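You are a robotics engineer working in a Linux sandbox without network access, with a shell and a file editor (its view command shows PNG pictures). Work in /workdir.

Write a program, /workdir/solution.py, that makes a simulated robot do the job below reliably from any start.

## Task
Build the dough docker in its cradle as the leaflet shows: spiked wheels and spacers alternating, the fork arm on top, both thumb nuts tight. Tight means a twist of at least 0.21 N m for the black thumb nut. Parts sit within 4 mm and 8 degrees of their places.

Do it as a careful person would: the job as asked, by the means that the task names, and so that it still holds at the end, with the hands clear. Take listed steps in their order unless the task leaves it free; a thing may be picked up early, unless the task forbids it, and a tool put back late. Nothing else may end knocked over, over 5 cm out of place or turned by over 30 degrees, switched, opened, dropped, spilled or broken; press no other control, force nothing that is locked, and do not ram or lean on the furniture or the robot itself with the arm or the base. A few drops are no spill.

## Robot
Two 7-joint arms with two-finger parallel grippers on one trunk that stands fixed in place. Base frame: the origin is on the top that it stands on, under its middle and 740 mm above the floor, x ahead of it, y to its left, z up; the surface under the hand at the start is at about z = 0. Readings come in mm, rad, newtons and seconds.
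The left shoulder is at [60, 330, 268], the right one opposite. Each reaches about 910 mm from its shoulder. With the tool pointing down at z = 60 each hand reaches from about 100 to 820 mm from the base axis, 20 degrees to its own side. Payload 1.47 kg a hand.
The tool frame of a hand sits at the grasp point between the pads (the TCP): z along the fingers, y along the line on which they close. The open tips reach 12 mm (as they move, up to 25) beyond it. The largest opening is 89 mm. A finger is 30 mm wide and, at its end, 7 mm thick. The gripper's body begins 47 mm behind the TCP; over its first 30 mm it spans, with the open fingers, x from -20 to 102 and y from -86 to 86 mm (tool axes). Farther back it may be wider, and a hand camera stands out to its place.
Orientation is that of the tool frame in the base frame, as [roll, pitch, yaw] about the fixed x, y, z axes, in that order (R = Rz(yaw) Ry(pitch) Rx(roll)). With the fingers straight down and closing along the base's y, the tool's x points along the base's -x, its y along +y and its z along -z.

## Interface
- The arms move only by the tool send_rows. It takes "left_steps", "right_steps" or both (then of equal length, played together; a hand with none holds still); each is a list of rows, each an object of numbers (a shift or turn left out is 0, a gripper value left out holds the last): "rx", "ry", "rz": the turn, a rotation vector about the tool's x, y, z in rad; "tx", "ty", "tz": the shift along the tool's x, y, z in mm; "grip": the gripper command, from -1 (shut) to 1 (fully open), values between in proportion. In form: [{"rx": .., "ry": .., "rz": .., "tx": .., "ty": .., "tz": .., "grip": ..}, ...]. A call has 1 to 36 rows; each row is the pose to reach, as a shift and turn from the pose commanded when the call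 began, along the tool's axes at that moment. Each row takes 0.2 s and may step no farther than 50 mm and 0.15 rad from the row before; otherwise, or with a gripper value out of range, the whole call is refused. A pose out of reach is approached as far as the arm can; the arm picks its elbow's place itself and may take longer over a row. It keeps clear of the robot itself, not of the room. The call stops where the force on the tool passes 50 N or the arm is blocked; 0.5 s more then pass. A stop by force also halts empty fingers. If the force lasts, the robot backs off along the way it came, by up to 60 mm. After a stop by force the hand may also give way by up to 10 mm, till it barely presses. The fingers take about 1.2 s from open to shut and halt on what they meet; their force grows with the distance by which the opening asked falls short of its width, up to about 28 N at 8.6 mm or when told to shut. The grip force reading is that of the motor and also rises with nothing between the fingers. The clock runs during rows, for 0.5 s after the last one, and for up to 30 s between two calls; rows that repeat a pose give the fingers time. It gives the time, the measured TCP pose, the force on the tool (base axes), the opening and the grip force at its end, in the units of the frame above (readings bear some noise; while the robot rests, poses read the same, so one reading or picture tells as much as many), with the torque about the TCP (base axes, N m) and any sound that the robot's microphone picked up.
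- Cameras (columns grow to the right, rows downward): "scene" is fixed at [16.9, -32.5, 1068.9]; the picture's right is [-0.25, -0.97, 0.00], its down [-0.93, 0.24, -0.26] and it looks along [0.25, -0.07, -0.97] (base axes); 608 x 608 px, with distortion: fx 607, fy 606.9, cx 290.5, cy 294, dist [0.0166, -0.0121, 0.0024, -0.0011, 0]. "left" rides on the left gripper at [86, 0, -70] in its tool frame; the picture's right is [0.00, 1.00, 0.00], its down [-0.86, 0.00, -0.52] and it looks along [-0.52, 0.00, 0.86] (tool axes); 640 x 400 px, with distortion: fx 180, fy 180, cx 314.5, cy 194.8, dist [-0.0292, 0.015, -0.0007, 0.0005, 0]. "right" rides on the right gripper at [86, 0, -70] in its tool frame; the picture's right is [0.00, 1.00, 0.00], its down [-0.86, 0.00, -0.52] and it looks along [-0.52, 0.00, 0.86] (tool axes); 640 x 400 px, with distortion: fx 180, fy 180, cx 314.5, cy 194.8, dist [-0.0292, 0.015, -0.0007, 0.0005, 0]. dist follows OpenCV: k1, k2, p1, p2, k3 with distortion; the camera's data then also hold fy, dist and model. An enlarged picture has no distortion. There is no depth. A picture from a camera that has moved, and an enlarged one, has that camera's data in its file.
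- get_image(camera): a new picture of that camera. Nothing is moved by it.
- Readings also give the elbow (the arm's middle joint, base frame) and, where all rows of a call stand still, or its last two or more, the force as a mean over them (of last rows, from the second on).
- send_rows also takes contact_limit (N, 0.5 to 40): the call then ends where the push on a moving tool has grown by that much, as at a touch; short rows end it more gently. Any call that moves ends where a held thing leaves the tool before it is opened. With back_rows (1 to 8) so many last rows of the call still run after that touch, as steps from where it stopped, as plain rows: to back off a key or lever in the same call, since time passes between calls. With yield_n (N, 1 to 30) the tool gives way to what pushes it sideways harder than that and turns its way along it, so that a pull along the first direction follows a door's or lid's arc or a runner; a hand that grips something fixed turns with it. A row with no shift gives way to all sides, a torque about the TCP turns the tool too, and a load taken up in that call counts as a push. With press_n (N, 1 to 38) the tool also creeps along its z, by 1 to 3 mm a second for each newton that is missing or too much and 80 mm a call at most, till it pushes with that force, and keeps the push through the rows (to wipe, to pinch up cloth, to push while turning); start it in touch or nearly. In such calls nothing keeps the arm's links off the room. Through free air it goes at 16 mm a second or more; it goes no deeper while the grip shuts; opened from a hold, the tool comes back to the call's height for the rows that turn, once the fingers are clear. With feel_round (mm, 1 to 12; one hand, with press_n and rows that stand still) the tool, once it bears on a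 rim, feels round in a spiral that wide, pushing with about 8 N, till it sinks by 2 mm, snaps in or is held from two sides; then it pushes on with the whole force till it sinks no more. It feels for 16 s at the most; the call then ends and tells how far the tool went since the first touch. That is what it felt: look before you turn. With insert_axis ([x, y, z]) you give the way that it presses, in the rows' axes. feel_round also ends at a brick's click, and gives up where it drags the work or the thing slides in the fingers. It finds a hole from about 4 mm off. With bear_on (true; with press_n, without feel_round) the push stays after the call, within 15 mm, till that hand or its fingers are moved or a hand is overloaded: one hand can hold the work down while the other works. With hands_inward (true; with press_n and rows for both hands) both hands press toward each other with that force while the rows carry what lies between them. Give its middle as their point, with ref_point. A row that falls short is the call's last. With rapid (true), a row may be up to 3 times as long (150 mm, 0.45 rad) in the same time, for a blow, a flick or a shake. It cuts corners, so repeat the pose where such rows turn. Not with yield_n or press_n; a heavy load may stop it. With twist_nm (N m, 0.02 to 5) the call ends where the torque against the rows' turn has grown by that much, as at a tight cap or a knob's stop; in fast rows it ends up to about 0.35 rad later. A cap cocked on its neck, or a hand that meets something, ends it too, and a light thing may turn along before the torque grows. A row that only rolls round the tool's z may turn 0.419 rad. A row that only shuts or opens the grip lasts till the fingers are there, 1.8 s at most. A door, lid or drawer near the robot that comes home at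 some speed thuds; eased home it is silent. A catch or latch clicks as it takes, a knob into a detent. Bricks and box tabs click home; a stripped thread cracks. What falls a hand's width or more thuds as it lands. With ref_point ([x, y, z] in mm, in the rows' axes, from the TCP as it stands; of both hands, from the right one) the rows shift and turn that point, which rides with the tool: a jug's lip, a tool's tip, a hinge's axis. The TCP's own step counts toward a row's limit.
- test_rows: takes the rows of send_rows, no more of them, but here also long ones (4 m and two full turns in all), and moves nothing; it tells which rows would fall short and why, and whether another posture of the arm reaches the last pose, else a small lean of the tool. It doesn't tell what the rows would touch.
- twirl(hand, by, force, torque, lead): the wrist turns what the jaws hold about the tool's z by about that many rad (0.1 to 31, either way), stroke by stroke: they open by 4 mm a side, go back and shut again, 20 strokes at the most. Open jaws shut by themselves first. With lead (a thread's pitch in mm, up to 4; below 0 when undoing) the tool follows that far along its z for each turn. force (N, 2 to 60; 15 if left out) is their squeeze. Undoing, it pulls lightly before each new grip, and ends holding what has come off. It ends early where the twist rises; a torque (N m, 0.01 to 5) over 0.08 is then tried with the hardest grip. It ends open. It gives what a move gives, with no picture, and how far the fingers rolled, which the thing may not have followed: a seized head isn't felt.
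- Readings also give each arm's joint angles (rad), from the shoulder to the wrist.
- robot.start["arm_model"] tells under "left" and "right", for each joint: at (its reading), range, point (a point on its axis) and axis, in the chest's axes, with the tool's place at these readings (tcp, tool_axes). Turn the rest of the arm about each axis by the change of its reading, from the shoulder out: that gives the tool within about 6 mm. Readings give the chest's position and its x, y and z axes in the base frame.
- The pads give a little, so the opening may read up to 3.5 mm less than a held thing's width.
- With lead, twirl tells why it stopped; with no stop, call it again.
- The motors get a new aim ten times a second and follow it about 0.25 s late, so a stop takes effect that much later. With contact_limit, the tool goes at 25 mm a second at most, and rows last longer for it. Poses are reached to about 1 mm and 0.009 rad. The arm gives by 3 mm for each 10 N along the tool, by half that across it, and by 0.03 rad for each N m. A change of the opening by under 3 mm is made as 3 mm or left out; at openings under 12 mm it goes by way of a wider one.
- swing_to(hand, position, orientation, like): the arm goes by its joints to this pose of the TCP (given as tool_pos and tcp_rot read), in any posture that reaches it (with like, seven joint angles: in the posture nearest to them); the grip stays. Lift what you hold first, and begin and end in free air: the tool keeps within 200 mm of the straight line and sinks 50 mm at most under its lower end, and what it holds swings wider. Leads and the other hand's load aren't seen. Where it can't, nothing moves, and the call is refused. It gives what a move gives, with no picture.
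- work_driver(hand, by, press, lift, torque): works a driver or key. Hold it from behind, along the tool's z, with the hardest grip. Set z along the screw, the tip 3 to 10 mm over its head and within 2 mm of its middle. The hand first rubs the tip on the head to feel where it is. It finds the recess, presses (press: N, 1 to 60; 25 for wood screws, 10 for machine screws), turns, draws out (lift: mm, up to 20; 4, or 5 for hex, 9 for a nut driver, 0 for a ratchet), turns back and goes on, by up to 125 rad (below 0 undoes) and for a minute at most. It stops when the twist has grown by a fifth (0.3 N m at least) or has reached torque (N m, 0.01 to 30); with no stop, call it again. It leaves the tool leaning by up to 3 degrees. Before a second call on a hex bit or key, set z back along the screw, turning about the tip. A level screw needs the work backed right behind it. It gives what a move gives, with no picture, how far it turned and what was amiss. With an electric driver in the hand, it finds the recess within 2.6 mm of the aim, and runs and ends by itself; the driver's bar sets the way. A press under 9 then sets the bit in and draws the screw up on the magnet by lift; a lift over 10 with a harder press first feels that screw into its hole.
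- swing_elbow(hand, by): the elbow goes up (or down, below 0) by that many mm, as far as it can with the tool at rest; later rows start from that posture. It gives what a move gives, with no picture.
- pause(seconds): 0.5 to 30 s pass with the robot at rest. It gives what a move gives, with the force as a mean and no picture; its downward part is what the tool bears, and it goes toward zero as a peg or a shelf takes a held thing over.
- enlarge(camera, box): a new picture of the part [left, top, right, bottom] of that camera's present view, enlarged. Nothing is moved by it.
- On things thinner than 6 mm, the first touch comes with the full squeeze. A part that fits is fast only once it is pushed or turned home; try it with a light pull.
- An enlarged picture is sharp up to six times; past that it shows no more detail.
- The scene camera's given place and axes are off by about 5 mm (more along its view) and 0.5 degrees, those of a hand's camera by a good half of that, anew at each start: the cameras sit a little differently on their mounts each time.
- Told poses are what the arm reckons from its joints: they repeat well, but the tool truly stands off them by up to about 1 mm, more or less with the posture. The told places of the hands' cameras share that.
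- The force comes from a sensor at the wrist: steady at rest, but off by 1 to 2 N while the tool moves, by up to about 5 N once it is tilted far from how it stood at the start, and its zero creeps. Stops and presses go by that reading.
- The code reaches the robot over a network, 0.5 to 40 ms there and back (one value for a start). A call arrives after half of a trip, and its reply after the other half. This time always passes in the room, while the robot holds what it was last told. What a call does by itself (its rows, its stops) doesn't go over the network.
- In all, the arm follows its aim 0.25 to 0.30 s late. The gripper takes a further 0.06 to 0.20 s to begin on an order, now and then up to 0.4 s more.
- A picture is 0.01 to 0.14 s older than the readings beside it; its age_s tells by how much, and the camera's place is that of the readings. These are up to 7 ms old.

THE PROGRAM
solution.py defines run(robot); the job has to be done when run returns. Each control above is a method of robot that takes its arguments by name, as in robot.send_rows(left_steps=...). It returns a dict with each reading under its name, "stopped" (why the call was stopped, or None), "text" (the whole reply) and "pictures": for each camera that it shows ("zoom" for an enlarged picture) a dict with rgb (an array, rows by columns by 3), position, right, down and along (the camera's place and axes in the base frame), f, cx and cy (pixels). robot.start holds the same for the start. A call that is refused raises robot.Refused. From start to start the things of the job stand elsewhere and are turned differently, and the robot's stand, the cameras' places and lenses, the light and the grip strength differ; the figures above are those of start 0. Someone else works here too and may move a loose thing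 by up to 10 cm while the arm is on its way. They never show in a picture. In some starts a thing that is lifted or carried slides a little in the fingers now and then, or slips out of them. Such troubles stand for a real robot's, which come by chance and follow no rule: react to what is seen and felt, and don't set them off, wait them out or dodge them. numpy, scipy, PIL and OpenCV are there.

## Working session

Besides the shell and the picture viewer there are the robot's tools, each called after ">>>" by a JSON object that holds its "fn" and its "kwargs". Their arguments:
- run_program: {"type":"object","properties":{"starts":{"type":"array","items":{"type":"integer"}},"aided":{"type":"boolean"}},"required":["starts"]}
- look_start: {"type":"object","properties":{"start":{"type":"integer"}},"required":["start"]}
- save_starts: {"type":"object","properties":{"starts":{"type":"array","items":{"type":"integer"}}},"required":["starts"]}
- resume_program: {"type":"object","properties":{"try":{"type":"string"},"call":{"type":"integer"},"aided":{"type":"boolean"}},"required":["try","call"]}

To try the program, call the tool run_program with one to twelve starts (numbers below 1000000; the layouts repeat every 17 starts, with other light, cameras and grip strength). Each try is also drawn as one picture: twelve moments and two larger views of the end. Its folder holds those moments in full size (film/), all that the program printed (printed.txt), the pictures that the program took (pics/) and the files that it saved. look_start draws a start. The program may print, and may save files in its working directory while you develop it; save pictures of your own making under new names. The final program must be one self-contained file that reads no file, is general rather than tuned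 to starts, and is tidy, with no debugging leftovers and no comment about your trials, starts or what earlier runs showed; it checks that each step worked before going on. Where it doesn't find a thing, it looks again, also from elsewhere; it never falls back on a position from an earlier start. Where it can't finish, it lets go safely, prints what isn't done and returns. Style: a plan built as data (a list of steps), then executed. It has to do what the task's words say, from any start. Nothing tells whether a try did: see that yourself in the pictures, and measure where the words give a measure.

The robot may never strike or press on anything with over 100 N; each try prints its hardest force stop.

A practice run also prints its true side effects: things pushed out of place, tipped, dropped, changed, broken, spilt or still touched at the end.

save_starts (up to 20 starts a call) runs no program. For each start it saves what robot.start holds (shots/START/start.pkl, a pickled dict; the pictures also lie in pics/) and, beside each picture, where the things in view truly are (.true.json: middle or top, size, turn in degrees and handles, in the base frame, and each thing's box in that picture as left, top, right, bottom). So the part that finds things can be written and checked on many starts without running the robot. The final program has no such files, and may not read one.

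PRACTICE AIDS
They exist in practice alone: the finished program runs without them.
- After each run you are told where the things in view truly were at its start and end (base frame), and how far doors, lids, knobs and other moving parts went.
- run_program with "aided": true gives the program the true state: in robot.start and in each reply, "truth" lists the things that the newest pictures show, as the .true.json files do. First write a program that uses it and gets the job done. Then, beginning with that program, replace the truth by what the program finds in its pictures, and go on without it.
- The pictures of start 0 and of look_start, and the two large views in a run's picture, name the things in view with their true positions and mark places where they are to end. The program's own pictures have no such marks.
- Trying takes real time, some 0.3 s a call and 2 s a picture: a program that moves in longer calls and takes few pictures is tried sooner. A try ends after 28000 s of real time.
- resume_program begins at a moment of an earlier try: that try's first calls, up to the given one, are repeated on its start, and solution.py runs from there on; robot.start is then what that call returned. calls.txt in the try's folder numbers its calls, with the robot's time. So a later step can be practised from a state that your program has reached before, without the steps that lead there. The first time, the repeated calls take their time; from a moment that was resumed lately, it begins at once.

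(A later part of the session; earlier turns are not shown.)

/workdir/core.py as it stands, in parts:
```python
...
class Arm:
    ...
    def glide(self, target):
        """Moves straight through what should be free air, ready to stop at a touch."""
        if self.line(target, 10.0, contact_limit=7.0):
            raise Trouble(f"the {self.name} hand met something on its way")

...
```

>>> {"fn": "run_program", "kwargs": {"starts": [102,103,109,113,116,117,118,112,111,108,104,105]}}

```text
start 102: the program ran to its end; ended at 1738 s after 754 calls; force stops 0; side effects: none; picture: runs/036_start102/film.png
truly, at the start (base frame, mm): docker cradle middle [329.0, -205.0, 56.0], turned 37.0 degrees; docker frame middle [420.0, -465.0, 95.0], turned -90.0 degrees; spiked wheel middle [405.0, 20.0, 31.0], turned -90.0 degrees; spacer middle [300.0, -370.0, 19.0], turned -90.0 degrees; spiked wheel middle [405.0, 108.0, 31.0], turned -90.0 degrees; spacer middle [272.0, -408.0, 19.0], turned 89.0 degrees; spiked wheel middle [405.0, 196.0, 31.0], turned -90.0 degrees; spacer middle [287.0, -549.0, 19.0], turned 31.0 degrees; spiked wheel middle [315.0, 20.0, 31.0], turned -90.0 degrees; spacer middle [213.0, -510.0, 19.0], turned -136.0 degrees; spiked wheel middle [315.0, 108.0, 31.0], turned -90.0 degrees; spiked wheel middle [315.0, 196.0, 31.0], turned -90.0 degrees; spiked wheel middle [225.0, 20.0, 31.0], turned -90.0 degrees; fork arm middle [361.0, -460.0, 29.0], turned -90.0 degrees; black thumb nut middle [171.0, 242.0, 23.0], turned 172.0 degrees; black thumb nut middle [215.0, 107.0, 23.0], turned -66.0 degrees
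truly, at the end (base frame, mm): docker cradle middle [329.0, -205.0, 56.0], turned 37.0 degrees; docker frame middle [345.0, -193.0, 100.0], turned 37.0 degrees; spiked wheel middle [278.0, -245.0, 58.0], turned -143.0 degrees; spiked wheel middle [278.0, -245.0, 114.0], turned -141.0 degrees; spiked wheel middle [278.0, -245.0, 152.0], turned -141.0 degrees; spiked wheel middle [277.0, -245.0, 39.0], turned -142.0 degrees; spiked wheel middle [278.0, -245.0, 95.0], turned -142.0 degrees; spiked wheel middle [278.0, -245.0, 133.0], turned -172.0 degrees; spiked wheel middle [278.0, -245.0, 77.0], turned -174.0 degrees; fork arm middle [301.0, -227.0, 163.0], turned 37.0 degrees; black thumb nut middle [325.0, -208.0, 175.0], turned -173.0 degrees; black thumb nut middle [277.0, -244.0, 175.0], turned -179.0 degrees; checked napkin middle [298.0, 502.0, 21.0], its own corners [[406.0, 561.0, 1.0], [346.0, 423.0, 1.0], [324.0, 463.0, 29.0], [163.0, 610.0, 1.0]], 27% lying open; frame rack middle [393.0, -452.0, 46.0], turned -90.0 degrees
The dough docker is built.

start 103: the program ran to its end; ended at 1673 s after 619 calls; force stops 0; side effects: none; picture: runs/036_start103/film.png
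truly, at the start (base frame, mm): docker cradle middle [482.0, -241.0, 54.0], turned 176.0 degrees; docker frame middle [470.0, -465.0, 95.0], turned -90.0 degrees; spiked wheel middle [455.0, 20.0, 31.0], turned -90.0 degrees; spacer middle [324.0, -375.0, 19.0], turned -18.0 degrees; spiked wheel middle [455.0, 108.0, 31.0], turned -90.0 degrees; spacer middle [350.0, -432.0, 19.0], turned -90.0 degrees; spiked wheel middle [455.0, 196.0, 31.0], turned -90.0 degrees; spacer middle [380.0, -589.0, 19.0], turned 57.0 degrees; spiked wheel middle [365.0, 20.0, 31.0], turned -90.0 degrees; spacer middle [258.0, -556.0, 19.0], turned -68.0 degrees; spiked wheel middle [365.0, 108.0, 31.0], turned -90.0 degrees; spacer middle [180.0, -331.0, 5.0], turned 135.0 degrees; spiked wheel middle [365.0, 196.0, 31.0], turned -90.0 degrees; spacer middle [201.0, -474.0, 19.0], turned -96.0 degrees; spiked wheel middle [275.0, 20.0, 31.0], turned -90.0 degrees; fork arm middle [411.0, -460.0, 29.0], turned -90.0 degrees
truly, at the end (base frame, mm): docker cradle middle [482.0, -241.0, 54.0], turned 176.0 degrees; docker frame middle [463.0, -240.0, 99.0], turned 177.0 degrees; spiked wheel middle [547.0, -246.0, 36.0], turned -4.0 degrees; spacer middle [548.0, -245.0, 65.0], turned 134.0 degrees; spiked wheel middle [548.0, -245.0, 93.0], turned 1.0 degrees; spacer middle [548.0, -245.0, 46.0], turned 56.0 degrees; spiked wheel middle [549.0, -245.0, 130.0], turned -3.0 degrees; spacer middle [547.0, -245.0, 83.0], turned -149.0 degrees; spiked wheel middle [548.0, -245.0, 55.0], turned -4.0 degrees; spacer middle [548.0, -246.0, 102.0], turned 110.0 degrees; spiked wheel middle [549.0, -245.0, 112.0], turned -3.0 degrees; spacer middle [549.0, -245.0, 121.0], turned -108.0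 degrees; spiked wheel middle [549.0, -245.0, 149.0], turned -33.0 degrees; spacer middle [549.0, -245.0, 140.0], turned 67.0 degrees; spiked wheel middle [548.0, -245.0, 74.0], turned -5.0 degrees; fork arm middle [520.0, -244.0, 161.0], turned 176.0 degrees
Trouble with the spacer 1 on the axle: the fingers shut to 0 mm, which is not the spacer.
The dough docker is built.

start 109: the program ran to its end; ended at 1471 s after 564 calls; force stops 0; side effects: none; picture: runs/036_start109/film.png
truly, at the start (base frame, mm): docker cradle middle [419.0, -220.0, 56.0], turned 19.0 degrees; docker frame middle [470.0, -465.0, 95.0], turned -90.0 degrees; spiked wheel middle [455.0, 20.0, 31.0], turned -90.0 degrees; spacer middle [350.0, -370.0, 19.0], turned -90.0 degrees; spiked wheel middle [455.0, 108.0, 31.0], turned -90.0 degrees; spacer middle [350.0, -432.0, 19.0], turned -90.0 degrees; spiked wheel middle [455.0, 196.0, 31.0], turned -90.0 degrees; spacer middle [339.0, -546.0, 19.0], turned 26.0 degrees; spiked wheel middle [365.0, 20.0, 31.0], turned -90.0 degrees; spacer middle [239.0, -537.0, 19.0], turned 44.0 degrees; spiked wheel middle [365.0, 108.0, 31.0], turned -90.0 degrees; spacer middle [290.0, -470.0, 19.0], turned -148.0 degrees; spiked wheel middle [365.0, 196.0, 31.0], turned -90.0 degrees; spacer middle [217.0, -478.0, 19.0], turned -166.0 degrees; spiked wheel middle [275.0, 20.0, 31.0], turned -90.0 degrees; fork arm middle [411.0, -460.0, 29.0], turned -90.0 degrees
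truly, at the end (base frame, mm): docker cradle middle [419.0, -220.0, 56.0], turned 19.0 degrees; docker frame middle [438.0, -213.0, 100.0], turned 20.0 degrees; spiked wheel middle [358.0, -243.0, 39.0], turned -159.0 degrees; spacer middle [358.0, -243.0, 48.0], turned -99.0 degrees; spiked wheel middle [358.0, -242.0, 95.0], turned -160.0 degrees; spacer middle [358.0, -243.0, 67.0], turned -99.0 degrees; spiked wheel middle [359.0, -243.0, 133.0], turned -160.0 degrees; spacer middle [359.0, -242.0, 105.0], turned 50.0 degrees; spiked wheel middle [358.0, -243.0, 58.0], turned -159.0 degrees; spacer middle [359.0, -242.0, 124.0], turned 64.0 degrees; spiked wheel middle [359.0, -243.0, 114.0], turned -160.0 degrees; spacer middle [358.0, -242.0, 86.0], turned -142.0 degrees; spiked wheel middle [359.0, -243.0, 152.0], turned -160.0 degrees; spacer middle [359.0, -243.0, 142.0], turned -160.0 degrees; spiked wheel middle [359.0, -242.0, 77.0], turned -156.0 degrees; fork arm middle [387.0, -232.0, 163.0], turned 20.0 degrees
The dough docker is built.

start 113: the program ran to its end; ended at 1635 s after 644 calls; force stops 0; side effects: none; picture: runs/036_start113/film.png
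truly, at the start (base frame, mm): docker cradle middle [330.0, -84.0, 56.0], turned 9.0 degrees; docker frame middle [420.0, -365.0, 95.0], turned -90.0 degrees; spiked wheel middle [405.0, 120.0, 31.0], turned -90.0 degrees; spacer middle [415.0, -206.0, 19.0], turned -163.0 degrees; spiked wheel middle [405.0, 208.0, 31.0], turned -90.0 degrees; spacer middle [303.0, -410.0, 19.0], turned 140.0 degrees; spiked wheel middle [405.0, 296.0, 31.0], turned -90.0 degrees; spacer middle [288.0, -487.0, 19.0], turned 44.0 degrees; spiked wheel middle [315.0, 120.0, 31.0], turned -90.0 degrees; spacer middle [170.0, -274.0, 19.0], turned 104.0 degrees; spiked wheel middle [315.0, 208.0, 31.0], turned -90.0 degrees; spacer middle [188.0, -387.0, 19.0], turned 134.0 degrees; spiked wheel middle [315.0, 296.0, 31.0], turned -90.0 degrees; spacer middle [230.0, -464.0, 19.0], turned -115.0 degrees; spiked wheel middle [225.0, 120.0, 31.0], turned -90.0 degrees; fork arm middle [361.0, -360.0, 29.0], turned -90.0 degrees
truly, at the end (base frame, mm): docker cradle middle [330.0, -84.0, 56.0], turned 9.0 degrees; docker frame middle [349.0, -81.0, 100.0], turned 9.0 degrees; spiked wheel middle [265.0, -94.0, 58.0], turned -77.0 degrees; spiked wheel middle [265.0, -94.0, 114.0], turned -81.0 degrees; spiked wheel middle [265.0, -94.0, 152.0], turned -112.0 degrees; spiked wheel middle [265.0, -95.0, 39.0], turned -111.0 degrees; spiked wheel middle [265.0, -94.0, 95.0], turned -117.0 degrees; spiked wheel middle [265.0, -94.0, 133.0], turned -81.0 degrees; spacer middle [266.0, -94.0, 142.0], turned -21.0 degrees; spiked wheel middle [265.0, -95.0, 77.0], turned -110.0 degrees; fork arm middle [295.0, -90.0, 163.0], turned 9.0 degrees; black thumb nut middle [325.0, -85.0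, 175.0], turned -102.0 degrees; black thumb nut middle [265.0, -95.0, 175.0], turned -105.0 degrees; checked napkin middle [298.0, 602.0, 21.0], its own corners [[406.0, 660.0, 1.0], [346.0, 523.0, 1.0], [324.0, 563.0, 29.0], [163.0, 710.0, 1.0]], 27% lying open; frame rack middle [392.0, -353.0, 46.0], turned -90.0 degrees
The dough docker is built.

start 116: the program ran to its end; ended at 1701 s after 672 calls; force stops 0; side effects: none; picture: runs/036_start116/film.png
truly, at the start (base frame, mm): docker cradle middle [357.0, -89.0, 56.0], turned 116.0 degrees; docker frame middle [420.0, -365.0, 95.0], turned -90.0 degrees; spiked wheel middle [405.0, 120.0, 31.0], turned -90.0 degrees; spacer middle [300.0, -270.0, 19.0], turned -90.0 degrees; spiked wheel middle [405.0, 208.0, 31.0], turned -90.0 degrees; spacer middle [289.0, -438.0, 19.0], turned 79.0 degrees; spiked wheel middle [405.0, 296.0, 31.0], turned -90.0 degrees; spacer middle [300.0, -394.0, 19.0], turned -90.0 degrees; spiked wheel middle [315.0, 120.0, 31.0], turned -90.0 degrees; spacer middle [245.0, -451.0, 19.0], turned 146.0 degrees; spiked wheel middle [315.0, 208.0, 31.0], turned -90.0 degrees; spacer middle [186.0, -319.0, 19.0], turned -90.0 degrees; spiked wheel middle [315.0, 296.0, 31.0], turned -90.0 degrees; spacer middle [174.0, -261.0, 19.0], turned -132.0 degrees; spiked wheel middle [225.0, 120.0, 31.0], turned -90.0 degrees; fork arm middle [361.0, -360.0, 29.0], turned -90.0 degrees
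truly, at the end (base frame, mm): docker cradle middle [357.0, -89.0, 56.0], turned 116.0 degrees; docker frame middle [348.0, -70.0, 100.0], turned 117.0 degrees; spiked wheel middle [387.0, -146.0, 58.0], turned -63.0 degrees; spiked wheel middle [387.0, -146.0, 114.0], turned -62.0 degrees; spiked wheel middle [387.0, -146.0, 152.0], turned -2.0 degrees; spiked wheel middle [387.0, -147.0, 39.0], turned -93.0 degrees; spiked wheel middle [387.0, -146.0, 95.0], turned -93.0 degrees; spiked wheel middle [387.0, -146.0, 133.0], turned -62.0 degrees; spiked wheel middle [387.0, -146.0, 77.0], turned -93.0 degrees; fork arm middle [373.0, -120.0, 163.0], turned 117.0 degrees; black thumb nut middle [359.0, -93.0, 175.0], turned 118.0 degrees; black thumb nut middle [386.0, -146.0, 175.0], turned 51.0 degrees; checked napkin middle [298.0, 602.0, 21.0], its own corners [[406.0, 660.0, 1.0], [346.0, 523.0, 1.0], [324.0, 563.0, 29.0], [163.0, 710.0, 1.0]], 27% lying open; frame rack middle [393.0, -352.0, 46.0], turned -90.0 degrees
The dough docker is built.

start 117: the program ran to its end; ended at 1501 s after 598 calls; force stops 0; side effects: none; picture: runs/036_start117/film.png
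truly, at the start (base frame, mm): docker cradle middle [424.0, -171.0, 56.0], turned 23.0 degrees; docker frame middle [470.0, -415.0, 95.0], turned -90.0 degrees; spiked wheel middle [455.0, 70.0, 31.0], turned -90.0 degrees; spacer middle [330.0, -40.0, 19.0], turned -94.0 degrees; spiked wheel middle [455.0, 158.0, 31.0], turned -90.0 degrees; spacer middle [350.0, -382.0, 19.0], turned -90.0 degrees; spiked wheel middle [455.0, 246.0, 31.0], turned -90.0 degrees; spacer middle [345.0, -485.0, 19.0], turned 125.0 degrees; spiked wheel middle [365.0, 70.0, 31.0], turned -90.0 degrees; spacer middle [230.0, -432.0, 19.0], turned 31.0 degrees; spiked wheel middle [365.0, 158.0, 31.0], turned -90.0 degrees; spacer middle [269.0, -500.0, 19.0], turned 156.0 degrees; spiked wheel middle [365.0, 246.0, 31.0], turned -90.0 degrees; spacer middle [288.0, -444.0, 19.0], turned -90.0 degrees; spiked wheel middle [275.0, 70.0, 31.0], turned -90.0 degrees; fork arm middle [411.0, -410.0, 29.0], turned -90.0 degrees
truly, at the end (base frame, mm): docker cradle middle [424.0, -171.0, 56.0], turned 23.0 degrees; docker frame middle [443.0, -162.0, 100.0], turned 23.0 degrees; spiked wheel middle [365.0, -197.0, 39.0], turned -67.0 degrees; spacer middle [365.0, -197.0, 48.0], turned -67.0 degrees; spiked wheel middle [365.0, -197.0, 95.0], turned -68.0 degrees; spiked wheel middle [365.0, -196.0, 133.0], turned -96.0 degrees; spiked wheel middle [365.0, -196.0, 58.0], turned -70.0 degrees; spacer middle [365.0, -197.0, 142.0], turned 144.0 degrees; spiked wheel middle [365.0, -197.0, 114.0], turned -66.0 degrees; spacer middle [365.0, -197.0, 124.0], turned -91.0 degrees; spiked wheel middle [365.0, -197.0, 152.0], turned -96.0 degrees; spiked wheel middle [365.0, -197.0, 77.0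], turned -96.0 degrees; fork arm middle [392.0, -184.0, 163.0], turned 24.0 degrees; black thumb nut middle [420.0, -172.0, 175.0], turned 121.0 degrees; black thumb nut middle [365.0, -196.0, 175.0], turned -8.0 degrees; checked napkin middle [348.0, 552.0, 21.0], its own corners [[456.0, 610.0, 1.0], [396.0, 473.0, 1.0], [374.0, 513.0, 29.0], [213.0, 660.0, 1.0]], 27% lying open
The dough docker is built.

start 118: the program ran to its end; ended at 584 s after 270 calls; force stops 0; side effects: none; picture: runs/036_start118/film.png
truly, at the start (base frame, mm): docker cradle middle [385.0, -260.0, 56.0], turned -4.0 degrees; docker frame middle [470.0, -565.0, 95.0], turned -90.0 degrees; spiked wheel middle [455.0, -80.0, 31.0], turned -90.0 degrees; spacer middle [431.0, -374.0, 19.0], turned 87.0 degrees; spiked wheel middle [455.0, 8.0, 31.0], turned -90.0 degrees; spacer middle [331.0, -528.0, 19.0], turned -180.0 degrees; spiked wheel middle [455.0, 96.0, 31.0], turned -90.0 degrees; spacer middle [349.0, -619.0, 19.0], turned -139.0 degrees; spiked wheel middle [365.0, -80.0, 31.0], turned -90.0 degrees; spacer middle [247.0, -598.0, 19.0], turned 21.0 degrees; spiked wheel middle [365.0, 8.0, 31.0], turned -90.0 degrees; spacer middle [230.0, -452.0, 19.0], turned -125.0 degrees; spiked wheel middle [365.0, 96.0, 31.0], turned -90.0 degrees; spacer middle [288.0, -413.0, 19.0], turned 137.0 degrees; spiked wheel middle [275.0, -80.0, 31.0], turned -90.0 degrees; fork arm middle [411.0, -560.0, 29.0], turned -90.0 degrees
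truly, at the end (base frame, mm): docker cradle middle [385.0, -260.0, 56.0], turned -4.0 degrees; docker frame middle [400.0, -395.0, 76.0], turned -11.0 degrees; spiked wheel middle [298.0, -376.0, 65.0], turned -100.0 degrees; spacer middle [303.0, -377.0, 73.0], turned 80.0 degrees; spiked wheel middle [455.0, 8.0, 31.0], turned -90.0 degrees; spacer middle [331.0, -528.0, 19.0], turned -180.0 degrees; spiked wheel middle [455.0, 96.0, 31.0], turned -90.0 degrees; spacer middle [349.0, -619.0, 19.0], turned -139.0 degrees; spiked wheel middle [442.0, -522.0, 29.0], turned -129.0 degrees; spacer middle [247.0, -598.0, 19.0], turned 21.0 degrees; spiked wheel middle [365.0, 8.0, 31.0], turned -90.0 degrees; spacer middle [230.0, -452.0, 19.0], turned -125.0 degrees; spiked wheel middle [365.0, 96.0, 31.0], turned -90.0 degrees; spacer middle [288.0, -413.0, 19.0], turned 137.0 degrees; spiked wheel middle [275.0, -80.0, 31.0], turned -90.0 degrees; fork arm middle [411.0, -560.0, 29.0], turned -89.0 degrees
Trouble with the spiked wheel 1 on the axle: the spiked wheel slipped in the fingers.
Trouble with the spiked wheel 1 on the axle: the spiked wheel slipped out of the fingers.
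Trouble with the spacer 1 on the axle: the spacer slipped in the fingers.
Trouble with the spacer 1 on the axle: the right hand met something on its way.
Trouble with the spacer 1 on the axle: the right hand met something on its way.
Trouble with the spacer 1 on the axle: the right hand met something on its way.
Trouble with the spacer 1 on the axle: the right hand met something on its way.
Trouble with the spacer 1 on the axle: the right hand met something on its way.
Trouble with the spacer 1 on the axle: the right hand met something on its way.
Trouble with the spacer 1 on the axle: the right hand met something on its way.
Trouble with the spacer 1 on the axle: the right hand met something on its way.
Trouble with the spacer 1 on the axle: the right hand met something on its way.
Trouble with the spacer 1 on the axle: the right hand met something on its way.
Trouble with the spacer 1 on the axle: the right hand met something on its way.
Not done: spacer 1 on the axle; spiked wheel 2 on the axle; spacer 2 on the axle; spiked wheel 3 on the axle; spacer 3 on the axle; spiked wheel 4 on the axle; spacer 4 on the axle; spiked wheel 5 on the axle; spacer 5 on the axle; spiked wheel 6 on the axle; spacer 6 on the axle; spiked wheel 7 on the axle; fork arm on the studs; thumb nut tight on the axle; thumb nut tight on the post.

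start 112: the program ran to its end; ended at 1625 s after 632 calls; force stops 0; side effects: none; picture: runs/036_start112/film.png
truly, at the start (base frame, mm): docker cradle middle [351.0, -125.0, 56.0], turned 133.0 degrees; docker frame middle [470.0, -415.0, 95.0], turned -90.0 degrees; spiked wheel middle [455.0, 70.0, 31.0], turned -90.0 degrees; spacer middle [350.0, -320.0, 19.0], turned -90.0 degrees; spiked wheel middle [455.0, 158.0, 31.0], turned -90.0 degrees; spacer middle [355.0, -411.0, 19.0], turned 151.0 degrees; spiked wheel middle [455.0, 246.0, 31.0], turned -90.0 degrees; spacer middle [353.0, -495.0, 19.0], turned -111.0 degrees; spiked wheel middle [365.0, 70.0, 31.0], turned -90.0 degrees; spacer middle [257.0, -384.0, 19.0], turned -113.0 degrees; spiked wheel middle [365.0, 158.0, 31.0], turned -90.0 degrees; spacer middle [182.0, -339.0, 12.0], turned -97.0 degrees; spiked wheel middle [365.0, 246.0, 31.0], turned -90.0 degrees; spacer middle [274.0, -477.0, 19.0], turned -24.0 degrees; spiked wheel middle [275.0, 70.0, 31.0], turned -90.0 degrees; fork arm middle [411.0, -410.0, 29.0], turned -90.0 degrees
truly, at the end (base frame, mm): docker cradle middle [351.0, -125.0, 56.0], turned 133.0 degrees; docker frame middle [337.0, -111.0, 100.0], turned 133.0 degrees; spiked wheel middle [396.0, -172.0, 77.0], turned -48.0 degrees; spacer middle [396.0, -172.0, 48.0], turned -1.0 degrees; spiked wheel middle [396.0, -172.0, 114.0], turned -46.0 degrees; spacer middle [396.0, -172.0, 67.0], turned -108.0 degrees; spiked wheel middle [396.0, -173.0, 152.0], turned 104.0 degrees; spacer middle [396.0, -172.0, 105.0], turned 13.0 degrees; spiked wheel middle [395.0, -173.0, 39.0], turned -46.0 degrees; spacer middle [395.0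, -172.0, 124.0], turned 5.0 degrees; spiked wheel middle [395.0, -173.0, 95.0], turned -46.0 degrees; spacer middle [396.0, -173.0, 142.0], turned 164.0 degrees; spiked wheel middle [396.0, -173.0, 133.0], turned -76.0 degrees; spacer middle [395.0, -173.0, 86.0], turned 99.0 degrees; spiked wheel middle [395.0, -172.0, 58.0], turned -76.0 degrees; fork arm middle [375.0, -151.0, 163.0], turned 133.0 degrees
Trouble with the spacer 6 on the axle: the frame is no longer where it was.
The dough docker is built.

start 111: the program ran to its end; ended at 1810 s after 709 calls; force stops 0; side effects: none; picture: runs/036_start111/film.png
truly, at the start (base frame, mm): docker cradle middle [286.0, -9.0, 56.0], turned 2.0 degrees; docker frame middle [420.0, -365.0, 95.0], turned -90.0 degrees; spiked wheel middle [405.0, 120.0, 31.0], turned -90.0 degrees; spacer middle [423.0, -138.0, 19.0], turned 60.0 degrees; spiked wheel middle [405.0, 208.0, 31.0], turned -90.0 degrees; spacer middle [275.0, -348.0, 19.0], turned 163.0 degrees; spiked wheel middle [405.0, 296.0, 31.0], turned -90.0 degrees; spacer middle [293.0, -402.0, 19.0], turned -4.0 degrees; spiked wheel middle [315.0, 120.0, 31.0], turned -90.0 degrees; spacer middle [156.0, -285.0, 19.0], turned 139.0 degrees; spiked wheel middle [315.0, 208.0, 31.0], turned -90.0 degrees; spacer middle [195.0, -336.0, 19.0], turned -113.0 degrees; spiked wheel middle [315.0, 296.0, 31.0], turned -90.0 degrees; spacer middle [257.0, -473.0, 19.0], turned 4.0 degrees; spiked wheel middle [225.0, 120.0, 31.0], turned -90.0 degrees; fork arm middle [361.0, -360.0, 29.0], turned -90.0 degrees
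truly, at the end (base frame, mm): docker cradle middle [286.0, -9.0, 56.0], turned 2.0 degrees; docker frame middle [305.0, -8.0, 100.0], turned 3.0 degrees; spiked wheel middle [221.0, -12.0, 77.0], turned -93.0 degrees; spacer middle [221.0, -12.0, 48.0], turned 79.0 degrees; spiked wheel middle [220.0, -12.0, 114.0], turned -86.0 degrees; spacer middle [220.0, -12.0, 124.0], turned -146.0 degrees; spiked wheel middle [221.0, -12.0, 152.0], turned -116.0 degrees; spacer middle [220.0, -12.0, 67.0], turned 64.0 degrees; spiked wheel middle [220.0, -12.0, 39.0], turned -117.0 degrees; spacer middle [221.0, -12.0, 105.0], turned 33.0 degrees; spiked wheel middle [220.0, -12.0, 95.0], turned -115.0 degrees; spacer middle [220.0, -12.0, 142.0], turned -57.0 degrees; spiked wheel middle [220.0, -12.0, 133.0], turned -116.0 degrees; spiked wheel middle [220.0, -12.0, 58.0], turned -116.0 degrees; fork arm middle [249.0, -11.0, 163.0], turned 3.0 degrees; black thumb nut middle [220.0, -12.0, 175.0], turned 117.0 degrees
Trouble with the thumb nut tight on the post: the thumb nut slipped out of the fingers.
The dough docker is built.

start 108: the program ran to its end; ended at 1724 s after 722 calls; force stops 0; side effects: none; picture: runs/036_start108/film.png
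truly, at the start (base frame, mm): docker cradle middle [352.0, -287.0, 56.0], turned 77.0 degrees; docker frame middle [420.0, -565.0, 95.0], turned -90.0 degrees; spiked wheel middle [405.0, -80.0, 31.0], turned -90.0 degrees; spacer middle [464.0, -414.0, 19.0], turned -42.0 degrees; spiked wheel middle [405.0, 8.0, 31.0], turned -90.0 degrees; spacer middle [291.0, -642.0, 19.0], turned 127.0 degrees; spiked wheel middle [405.0, 96.0, 31.0], turned -90.0 degrees; spacer middle [279.0, -536.0, 19.0], turned -77.0 degrees; spiked wheel middle [315.0, -80.0, 31.0], turned -90.0 degrees; spacer middle [164.0, -495.0, 19.0], turned -153.0 degrees; spiked wheel middle [315.0, 8.0, 31.0], turned -90.0 degrees; spacer middle [192.0, -424.0, 19.0], turned 158.0 degrees; spiked wheel middle [315.0, 96.0, 31.0], turned -90.0 degrees; spacer middle [257.0, -490.0, 19.0], turned 118.0 degrees; spiked wheel middle [225.0, -80.0, 31.0], turned -90.0 degrees; fork arm middle [361.0, -560.0, 29.0], turned -90.0 degrees
truly, at the end (base frame, mm): docker cradle middle [352.0, -287.0, 56.0], turned 77.0 degrees; docker frame middle [356.0, -266.0, 100.0], turned 78.0 degrees; spiked wheel middle [338.0, -350.0, 58.0], turned -100.0 degrees; spacer middle [338.0, -349.0, 48.0], turned 18.0 degrees; spiked wheel middle [338.0, -349.0, 114.0], turned -102.0 degrees; spiked wheel middle [338.0, -350.0, 152.0], turned -101.0 degrees; spacer middle [338.0, -349.0, 86.0], turned 0.0 degrees; spiked wheel middle [338.0, -349.0, 39.0], turned -102.0 degrees; spiked wheel middle [338.0, -350.0, 95.0], turned -101.0 degrees; spacer middle [338.0, -350.0, 124.0], turned -123.0 degrees; spiked wheel middle [338.0, -350.0, 133.0], turned -101.0 degrees; spacer middle [338.0, -350.0, 67.0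], turned -158.0 degrees; spiked wheel middle [338.0, -350.0, 77.0], turned -101.0 degrees; fork arm middle [345.0, -321.0, 163.0], turned 78.0 degrees; black thumb nut middle [351.0, -291.0, 175.0], turned -131.0 degrees; black thumb nut middle [338.0, -349.0, 175.0], turned -118.0 degrees
Trouble with the frame in the cradle: the frame does not go onto its place.
Trouble with the frame in the cradle: the frame does not go onto its place.
Trouble with the thumb nut tight on the post: the thumb nut is no longer where it was.
The dough docker is built.

start 104: the program ran to its end; ended at 1937 s after 736 calls; force stops 0; side effects: none; picture: runs/036_start104/film.png
truly, at the start (base frame, mm): docker cradle middle [338.0, -102.0, 56.0], turned -113.0 degrees; docker frame middle [470.0, -365.0, 95.0], turned -90.0 degrees; spiked wheel middle [455.0, 120.0, 31.0], turned -90.0 degrees; spacer middle [488.0, -24.0, 19.0], turned 39.0 degrees; spiked wheel middle [455.0, 208.0, 31.0], turned -90.0 degrees; spacer middle [347.0, -434.0, 19.0], turned 180.0 degrees; spiked wheel middle [455.0, 296.0, 31.0], turned -90.0 degrees; spacer middle [325.0, -323.0, 19.0], turned -31.0 degrees; spiked wheel middle [365.0, 120.0, 31.0], turned -90.0 degrees; spacer middle [222.0, -339.0, 19.0], turned 160.0 degrees; spiked wheel middle [365.0, 208.0, 31.0], turned -90.0 degrees; spacer middle [247.0, -456.0, 19.0], turned -166.0 degrees; spiked wheel middle [365.0, 296.0, 31.0], turned -90.0 degrees; spacer middle [276.0, -290.0, 19.0], turned 78.0 degrees; spiked wheel middle [275.0, 120.0, 31.0], turned -90.0 degrees; fork arm middle [411.0, -360.0, 29.0], turned -90.0 degrees
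truly, at the end (base frame, mm): docker cradle middle [338.0, -102.0, 56.0], turned -113.0 degrees; docker frame middle [330.0, -120.0, 100.0], turned -112.0 degrees; spiked wheel middle [362.0, -41.0, 77.0], turned 158.0 degrees; spacer middle [362.0, -41.0, 48.0], turned -81.0 degrees; spiked wheel middle [363.0, -41.0, 114.0], turned 159.0 degrees; spacer middle [362.0, -41.0, 86.0], turned 130.0 degrees; spiked wheel middle [362.0, -41.0, 152.0], turned -141.0 degrees; spacer middle [362.0, -41.0, 67.0], turned -98.0 degrees; spiked wheel middle [362.0, -41.0, 39.0], turned 159.0 degrees; spacer middle [363.0, -41.0, 124.0], turned 110.0 degrees; spiked wheel middle [363.0, -41.0, 95.0], turned 127.0 degrees; spacer middle [362.0, -41.0, 142.0], turned 159.0 degrees; spiked wheel middle [362.0, -41.0, 133.0], turned -141.0 degrees; spacer middle [362.0, -41.0, 105.0], turned -3.0 degrees; spiked wheel middle [363.0, -41.0, 58.0], turned 129.0 degrees; fork arm middle [351.0, -69.0, 163.0], turned -112.0 degrees
The dough docker is built.

start 105: the program ran to its end; ended at 1395 s after 629 calls; force stops 0; side effects: none; picture: runs/036_start105/film.png
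truly, at the start (base frame, mm): docker cradle middle [342.0, -207.0, 56.0], turned 45.0 degrees; docker frame middle [470.0, -515.0, 95.0], turned -90.0 degrees; spiked wheel middle [455.0, -30.0, 31.0], turned -90.0 degrees; spacer middle [504.0, -341.0, 19.0], turned -174.0 degrees; spiked wheel middle [455.0, 58.0, 31.0], turned -90.0 degrees; spacer middle [350.0, -482.0, 19.0], turned -90.0 degrees; spiked wheel middle [455.0, 146.0, 31.0], turned -90.0 degrees; spacer middle [352.0, -621.0, 19.0], turned 113.0 degrees; spiked wheel middle [365.0, -30.0, 31.0], turned -90.0 degrees; spacer middle [221.0, -454.0, 19.0], turned 148.0 degrees; spiked wheel middle [365.0, 58.0, 31.0], turned -90.0 degrees; spacer middle [221.0, -596.0, 19.0], turned 103.0 degrees; spiked wheel middle [365.0, 146.0, 31.0], turned -90.0 degrees; spacer middle [275.0, -435.0, 19.0], turned -165.0 degrees; spiked wheel middle [275.0, -30.0, 31.0], turned -90.0 degrees; fork arm middle [411.0, -510.0, 29.0], turned -90.0 degrees
truly, at the end (base frame, mm): docker cradle middle [342.0, -207.0, 56.0], turned 45.0 degrees; docker frame middle [356.0, -192.0, 100.0], turned 46.0 degrees; spiked wheel middle [297.0, -253.0, 77.0], turned -134.0 degrees; spacer middle [297.0, -253.0, 48.0], turned -171.0 degrees; spiked wheel middle [297.0, -253.0, 114.0], turned -134.0 degrees; spiked wheel middle [297.0, -253.0, 152.0], turned -133.0 degrees; spiked wheel middle [297.0, -253.0, 39.0], turned -133.0 degrees; spiked wheel middle [297.0, -253.0, 95.0], turned -134.0 degrees; spiked wheel middle [297.0, -253.0, 133.0], turned -133.0 degrees; spiked wheel middle [298.0, -253.0, 58.0], turned -134.0 degrees; fork arm middle [318.0, -232.0, 163.0], turned 46.0 degrees; black thumb nut middle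 [297.0, -253.0, 175.0], turned 114.0 degrees; black thumb nut middle [339.0, -210.0, 175.0], turned 167.0 degrees; checked napkin middle [348.0, 452.0, 21.0], its own corners [[456.0, 511.0, 1.0], [396.0, 373.0, 1.0], [374.0, 413.0, 29.0], [213.0, 560.0, 1.0]], 27% lying open; frame rack middle [443.0, -502.0, 46.0], turned -90.0 degrees
The dough docker is built.
```

```bash
cd /workdir; cat cap.log; n=$(grep -n -m1 "^PICK.*frame" runs/036_start118/trace.txt | cut -d: -f1); sed -n "$n,\$p" runs/036_start118/trace.txt | grep -v -E "enlarge|test_rows" | sed 's/head pan.*//; s/contact_limit/cl/' | cut -c1-215 | head -100
```

```text
12 1813 [('find', 1725), ('find', 1742), ('find', 1775), ('find', 1793), ('find', 1795), ('find', 1813)]
14 1404 [('find', 1316), ('find', 1334), ('find', 1366), ('find', 1384), ('find', 1386), ('find', 1404)]
PICK right frame [ 470.78 -564.62   18.  ] heading -90 tilt 33 [-36.05   0.    81.44] 27.0
#119 314s swing r  [471.0, -579.4, 259.4] F [0.1, 0.0, 0.2] M [-0.02, 0.01, 0.01] w 88.7 0.0
#120 315s send_ r  [471.1, -579.3, 259.4] F [0.1, -0.1, 0.3] M [0.0, 0.0, 0.01] w 47.3 0.1
follow frame 0.81 [ 470.96 -563.99   18.02] by [0.18 0.64 0.02] [ 0.08 -0.12 -0.11]
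#122 321s send_ r {'cl': 7.0} [470.7, -578.1, 150.7] F [-0.2, -0.5, 0.2] M [0.05, -0.04, -0.02] w 47.3 0.3
follow frame 0.8 [ 471.13 -564.1    18.04] by [ 0.17 -0.12  0.02] [ 0.04 -0.01 -0.03]
#124 322s send_ r {'cl': 7.0} [471.1, -578.1, 131.0] F [-0.4, -0.6, -0.2] M [0.1, -0.06, -0.04] w 47.3 0.0
#125 325s send_ r {'cl': 5.0} [470.8, -578.1, 106.0] F [0.4, -0.4, -0.1] M [0.06, 0.04, 0.03] w 47.3 0.0
#126 326s send_ r  [470.9, -578.3, 105.6] F [-0.3, -0.5, 0.2] M [-0.01, -0.06, -0.02] w 26.7 27.9
#127 328s send_ r {'cl': 7.0} [471.1, -578.0, 130.7] F [-0.5, -0.3, -4.2] M [-0.02, -0.07, -0.05] w 26.7 27.5
#128 330s send_ r  [471.1, -578.3, 257.6] F [-0.3, 0.0, -4.4] M [-0.04, -0.04, -0.03] w 26.7 28.0
#129 332s swing r  [428.4, -368.3, 347.3] F [0.3, -0.1, -3.7] M [0.01, -0.07, -0.01] w 26.7 28.0
#130 333s swing r  [494.2, -223.1, 258.4] F [0.0, -0.2, -4.1] M [0.03, -0.08, -0.02] w 26.7 27.9
follow cradle 0.92 [ 349.8  -256.38   23.06] by [0.72 0.55 0.06] [-0.11 -0.14 -0.15]
#132 335s send_ r  [418.5, -261.6, 257.8] F [0.3, -0.3, -3.8] M [0.05, -0.07, -0.03] w 26.7 27.8
follow cradle 0.94 [ 349.93 -256.31   23.13] by [0.13 0.07 0.07] [-0.03 -0.25  0.04]
held 0.91 [-40.36  -1.57  82.59] by [-4.57 -1.46  1.42] [ 1.2  -1.48  0.75]
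#134 344s send_ r {'cl': 7.0} [418.3, -262.8, 136.9] F [0.3, -0.4, -4.0] M [0.06, -0.06, -0.04] w 26.7 28.2
follow cradle 0.91 [ 349.87 -256.41   22.98] by [-0.06 -0.1  -0.15] [-0.23 -0.05  0.01]
held 0.92 [-39.68  -1.49  82.62] by [0.67 0.07 0.03] [ 0.07  0.11 -0.  ]
#136 345s send_ r {'cl': 7.0} [418.8, -261.6, 129.5] F [0.0, 0.2, -4.4] M [-0.01, -0.05, 0.01] w 26.7 27.3
#137 348s send_ r {'cl': 4.0} [418.6, -262.2, 113.8] F [0.3, -0.5, -2.9] M [0.03, -0.07, -0.03] w 26.7 27.9 stopped in row 11 (right hand): the force on the tool changed by as much as was asked; the commanded pose n
height -0.02 of 0.0 0.0 (-0.4, 0) at [0.1 0.3]
#138 349s send_ r  [418.4, -262.2, 113.8] F [-0.2, 0.0, 0.1] M [0.01, -0.04, -0.01] w 39.1 0.1
#139 351s send_ r {'cl': 7.0} [418.4, -262.1, 138.7] F [0.1, -0.3, 0.2] M [0.06, -0.02, -0.04] w 39.1 0.1
#140 352s send_ r  [418.3, -261.5, 257.9] F [-0.1, -0.1, 0.2] M [0.03, -0.04, -0.03] w 39.1 0.1
CHECK frame in the cradle 0.8 [-0.18 -0.39 -0.02] [0.26 0.3  0.25]
PICK right spiked wheel [364.79 -78.72  31.  ] heading -135 tilt 0 [ 0.   -0.   16.81] 54.7
#142 356s swing r  [334.3, -202.3, 295.0] F [0.1, -0.6, -0.4] M [0.07, 0.02, -0.04] w 39.1 0.0
#143 358s swing r  [364.3, -78.6, 250.1] F [-0.7, -0.3, -0.2] M [0.06, -0.12, -0.01] w 39.1 0.1
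#144 359s send_ r  [364.8, -78.7, 250.0] F [-0.4, -0.5, -0.1] M [0.09, -0.06, 0.0] w 75.1 0.1
follow spiked wheel 0.77 [364.62 -78.89  31.03] by [-0.17 -0.17  0.03] [-0.12  0.12 -0.03]
#146 366s send_ r {'cl': 7.0} [365.3, -78.7, 92.4] F [-0.2, -0.5, -0.6] M [0.09, -0.04, 0.0] w 75.1 0.0
follow spiked wheel 0.73 [364.83 -79.23  30.56] by [ 0.21 -0.33 -0.46] [-0.18  0.34 -0.2 ]
#148 368s send_ r {'cl': 7.0} [365.0, -79.2, 72.2] F [-0.1, -0.4, -0.1] M [0.07, -0.02, -0.01] w 75.1 0.0
#149 371s send_ r {'cl': 5.0} [365.4, -78.8, 46.9] F [-0.1, -0.8, -0.4] M [0.13, -0.04, -0.01] w 75.1 0.0
#150 373s send_ r  [365.3, -78.9, 47.0] F [-0.4, -0.8, -0.2] M [0.13, -0.08, -0.01] w 54.8 27.5
#151 374s send_ r {'cl': 7.0} [364.8, -78.8, 72.3] F [-0.1, -0.5, -0.7] M [0.09, -0.03, -0.01] w 54.8 27.6
#152 376s send_ r  [365.1, -79.8, 251.0] F [-0.2, -0.7, -0.4] M [0.12, -0.04, -0.01] w 54.8 27.6
#153 379s swing r  [294.7, -335.4, 250.0] F [0.1, -0.4, -0.1] M [0.09, 0.0, -0.01] w 54.8 27.8
follow frame 0.87 [ 404.84 -260.55   23.17] by [ 0.35  0.5  -0.05] [ 0.12  0.09 -0.04]
#155 380s send_ r  [319.9, -254.0, 249.6] F [-0.2, -0.4, -0.4] M [0.08, -0.05, -0.01] w 38.3 1.3 heard: thud stopped in row 4 (right hand): the held thing left the tool; the commanded pose is now the measured one
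>> Trouble with the spiked wheel 1 on the axle: the spiked wheel slipped in the fingers.
LAY [ 353.98 -369.67   22.65] tilt 0
#156 382s swing r  [354.9, -369.8, 251.9] F [-0.3, -0.7, -0.1] M [0.13, -0.06, -0.01] w 0.0 19.1
>> Trouble with the spiked wheel 1 on the axle: the spiked wheel slipped out of the fingers.
#157 384s swing r  [359.2, -259.8, 289.5] F [0.0, -0.8, -0.2] M [0.12, -0.02, -0.01] w 0.0 19.9
hints spiked wheel True []
hints spiked wheel False []
#159 386s swing r  [248.4, -535.1, 290.0] F [-0.4, -0.5, -0.4] M [0.09, -0.07, -0.02] w 0.0 19.1
#161 388s swing r  [449.4, -534.2, 290.0] F [0.0, -0.8, 0.2] M [0.14, -0.02, -0.01] w 0.0 19.0
#163 390s swing r  [468.3, -395.4, 289.7] F [0.1, -0.3, -0.5] M [0.07, -0.01, -0.01] w 0.0 19.4
#165 393s swing r  [268.4, -395.3, 289.9] F [0.1, -0.4, -0.2] M [0.07, 0.0, -0.01] w 0.0 19.4
#167 396s swing r  [203.7, -122.1, 290.2] F [-0.1, -0.2, 0.0] M [0.06, -0.04, -0.01] w 0.0 19.5
#169 399s swing r  [447.7, -255.1, 289.6] F [0.0, -0.5, -0.2] M [0.08, -0.02, -0.01] w 0.0 19.2
#171 402s swing r  [398.0, 104.1, 289.7] F [-0.1, -0.2, 0.1] M [0.05, -0.02, -0.01] w 0.0 18.8
#173 405s swing r  [247.1, -4.1, 290.7] F [0.2, -0.4, -0.3] M [0.08, 0.01, -0.01] w 0.0 19.1
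hints spiked wheel True [(np.float64(0.27), [442.0, -521.0, 29.0]), (np.float64(0.23), [444.0, -520.0, 31.0])]
#175 411s swing r  [396.1, -521.2, 255.1] F [0.0, -0.4, -0.3] M [0.08, -0.02, -0.01] w 0.0 19.0
#177 414s swing r  [332.4, -516.7, 255.4] F [0.0, -0.2, -0.1] M [0.05, -0.01, 0.0] w 0.0 19.1
EXAMINE spiked wheel 0.82 [ 441.97 -521.41   29.14] yaw 20.2 tilt 20.2
PICK right spiked wheel [454.65 -78.96  31.  ] heading -135 tilt 0 [ 0.   -0.   16.81] 54.7
#179 420s swing r  [454.4, -77.7, 250.2] F [-0.2, -0.4, 0.1] M [0.08, -0.05, 0.0] w 0.0 19.5
#180 421s send_ r  [455.4, -78.6, 250.1] F [-0.2, -0.3, -0.3] M [0.07, -0.05, 0.0] w 74.5 0.0
follow spiked wheel 0.78 [454.86 -79.05  31.05] by [ 0.21 -0.09  0.05] [-0.13  0.1  -0.03]
#182 428s send_ r {'cl': 7.0} [455.0, -78.6, 92.6] F [-0.2, -0.3, -0.3] M [0.06, -0.04, 0.0] w 74.5 0.1
follow spiked wheel 0.73 [455.14 -79.36  30.67] by [ 0.28 -0.31 -0.38] [-0.27  0.32 -0.16]
#184 430s send_ r {'cl': 7.0} [455.5, -78.3, 72.8] F [-0.2, -0.4, -0.5] M [0.07, -0.04, 0.0] w 74.5 0.1
#185 433s send_ r {'cl': 5.0} [455.0, -78.7, 47.8] F [-0.4, -0.4, -0.4] M [0.09, -0.08, 0.0] w 74.5 0.0
#186 434s send_ r  [455.7, -78.9, 48.0] F [-0.3, -0.4, -0.1] M [0.1, -0.05, 0.0] w 54.8 27.3
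#187 436s send_ r {'cl': 7.0} [455.4, -78.4, 72.6] F [-0.1, -0.7, -0.4] M [0.12, -0.04, -0.01] w 54.8 27.0
#188 438s send_ r  [455.3, -78.1, 249.9] F [-0.3, -0.4, -0.8] M [0.07, -0.06, -0.01] w 54.8 26.8
#189 441s swing r  [294.8, -333.8, 250.5] F [-0.2, -0.4, -0.5] M [0.08, -0.05, 0.0] w 54.8 27.1
follow frame 0.85 [ 404.61 -260.76   23.04] by [-0.23 -0.21 -0.13] [ 0.02  0.08 -0.06]
#191 443s send_ r  [320.7, -254.3, 250.2] F [-0.4, -0.3, -0.7] M [0.07, -0.08, -0.01] w 54.8 26.8
#192 445s send_ r {'cl': 7.0} [320.8, -254.2, 215.5] F [-0.2, -0.5, -0.2] M [0.09, -0.05, 0.0] w 54.8 27.3
follow frame 0.84 [ 404.63 -260.63   22.64] by [ 0.02  0.12 -0.4 ] [ 0.03 -0.02 -0.05]
held 0.79 [ 0.36  0.25 16.62] by [ 0.96  0.29 -0.71] [0.12 0.32 0.3 ]
#194 446s send_ r {'cl': 7.0} [319.4, -254.9, 206.8] F [-0.4, -0.1, -0.4] M [0.03, -0.08, 0.0] w 54.8 27.4
#195 454s send_ r {'cl': 4.0} [319.8, -255.0, 138.0] F [-0.2, -0.1, -0.1] M [0.05, -0.08, 0.0] w 54.8 27.1
height 82.47 of 82.0 0.0 (-0.4, 0) at [-0.56  0.5 ]
#196 455s send_ r  [319.8, -255.0, 138.0] F [-0.3, -0.1, 0.1] M [0.03, -0.08, 0.0] w 66.7 0.3
#197 457s send_ r {'cl': 7.0} [319.1, -254.8, 163.2] F [0.1, -0.4, -0.3] M [0.07, -0.01, -0.01] w 66.7 0.0
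#198 458s send_ r  [319.4, -255.0, 248.1] F [-0.4, 0.0, -0.3] M [0.02, -0.08, 0.0] w 66.7 0.1
CHECK spiked wheel 1 on the axle 0.74 [-0.39 -0.26 -0.  ] [-0.05  0.1  -0.21]
PICK right spacer [ 431.47 -373.16   18.5 ] heading 180 tilt 0 [ 0.   -0.   21.88] 25.0
#200 461s swing r  [431.6, -373.8, 252.9] F [-0.1, -0.5, -0.1] M [0.07, -0.03, 0.0] w 66.7 0.0
#201 462s send_ r  [431.3, -373.6, 252.8] F [-0.2, -0.4, -0.1] M [0.07, -0.06, 0.0] w 44.7 0.0
follow spacer 0.97 [ 431.56 -373.23   18.55] by [ 0.08 -0.07  0.05] [0.02 0.07 0.  ]
#203 470s send_ r {'cl': 7.0} [431.4, -373.3, 85.3] F [0.0, -0.1, -0.2] M [0.03, -0.03, 0.0] w 44.7 0.1
follow spacer 0.93 [ 431.55 -373.37   18.51] by [-0.   -0.14 -0.05] [-0.    0.18  0.  ]
#205 472s send_ r {'cl': 7.0} [432.2, -373.6, 65.5] F [0.0, -0.4, -0.3] M [0.08, -0.03, -0.01] w 44.7 0.0
#206 474s send_ r {'cl': 5.0} [431.7, -373.6, 40.3] F [-0.1, -0.6, -0.3] M [0.1, -0.04, -0.01] w 44.7 0.0
#207 476s send_ r  [431.6, -373.6, 40.2] F [-0.1, -0.6, -0.4] M [0.11, -0.04, 0.0] w 24.9 27.7
#208 477s send_ r {'cl': 7.0} [431.9, -373.8, 65.7] F [0.0, -0.6, -0.2] M [0.11, -0.03, -0.01] w 24.9 28.4
#209 480s send_ r  [431.7, -374.0, 253.4] F [-0.1, 0.1, 0.0] M [-0.01, -0.05, -0.01] w 24.9 27.9
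#210 482s swing r  [294.7, -335.6, 252.4] F [0.1, -0.3, -0.3] M [0.06, -0.01, -0.01] w 24.9 28.0
follow frame 0.88 [ 404.44 -260.49   22.68] by [-0.18  0.15  0.04] [-0.03  0.08  0.24]
#212 483s send_ r  [320.5, -255.0, 253.5] F [-0.2, -0.3, 0.4] M [0.05, -0.06, -0.01] w 24.9 28.1
#213 485s send_ r {'cl': 7.0} [320.0, -255.3, 219.4] F [0.0, -0.5, -0.2] M [0.08, -0.02, 0.0] w 24.9 27.9
```

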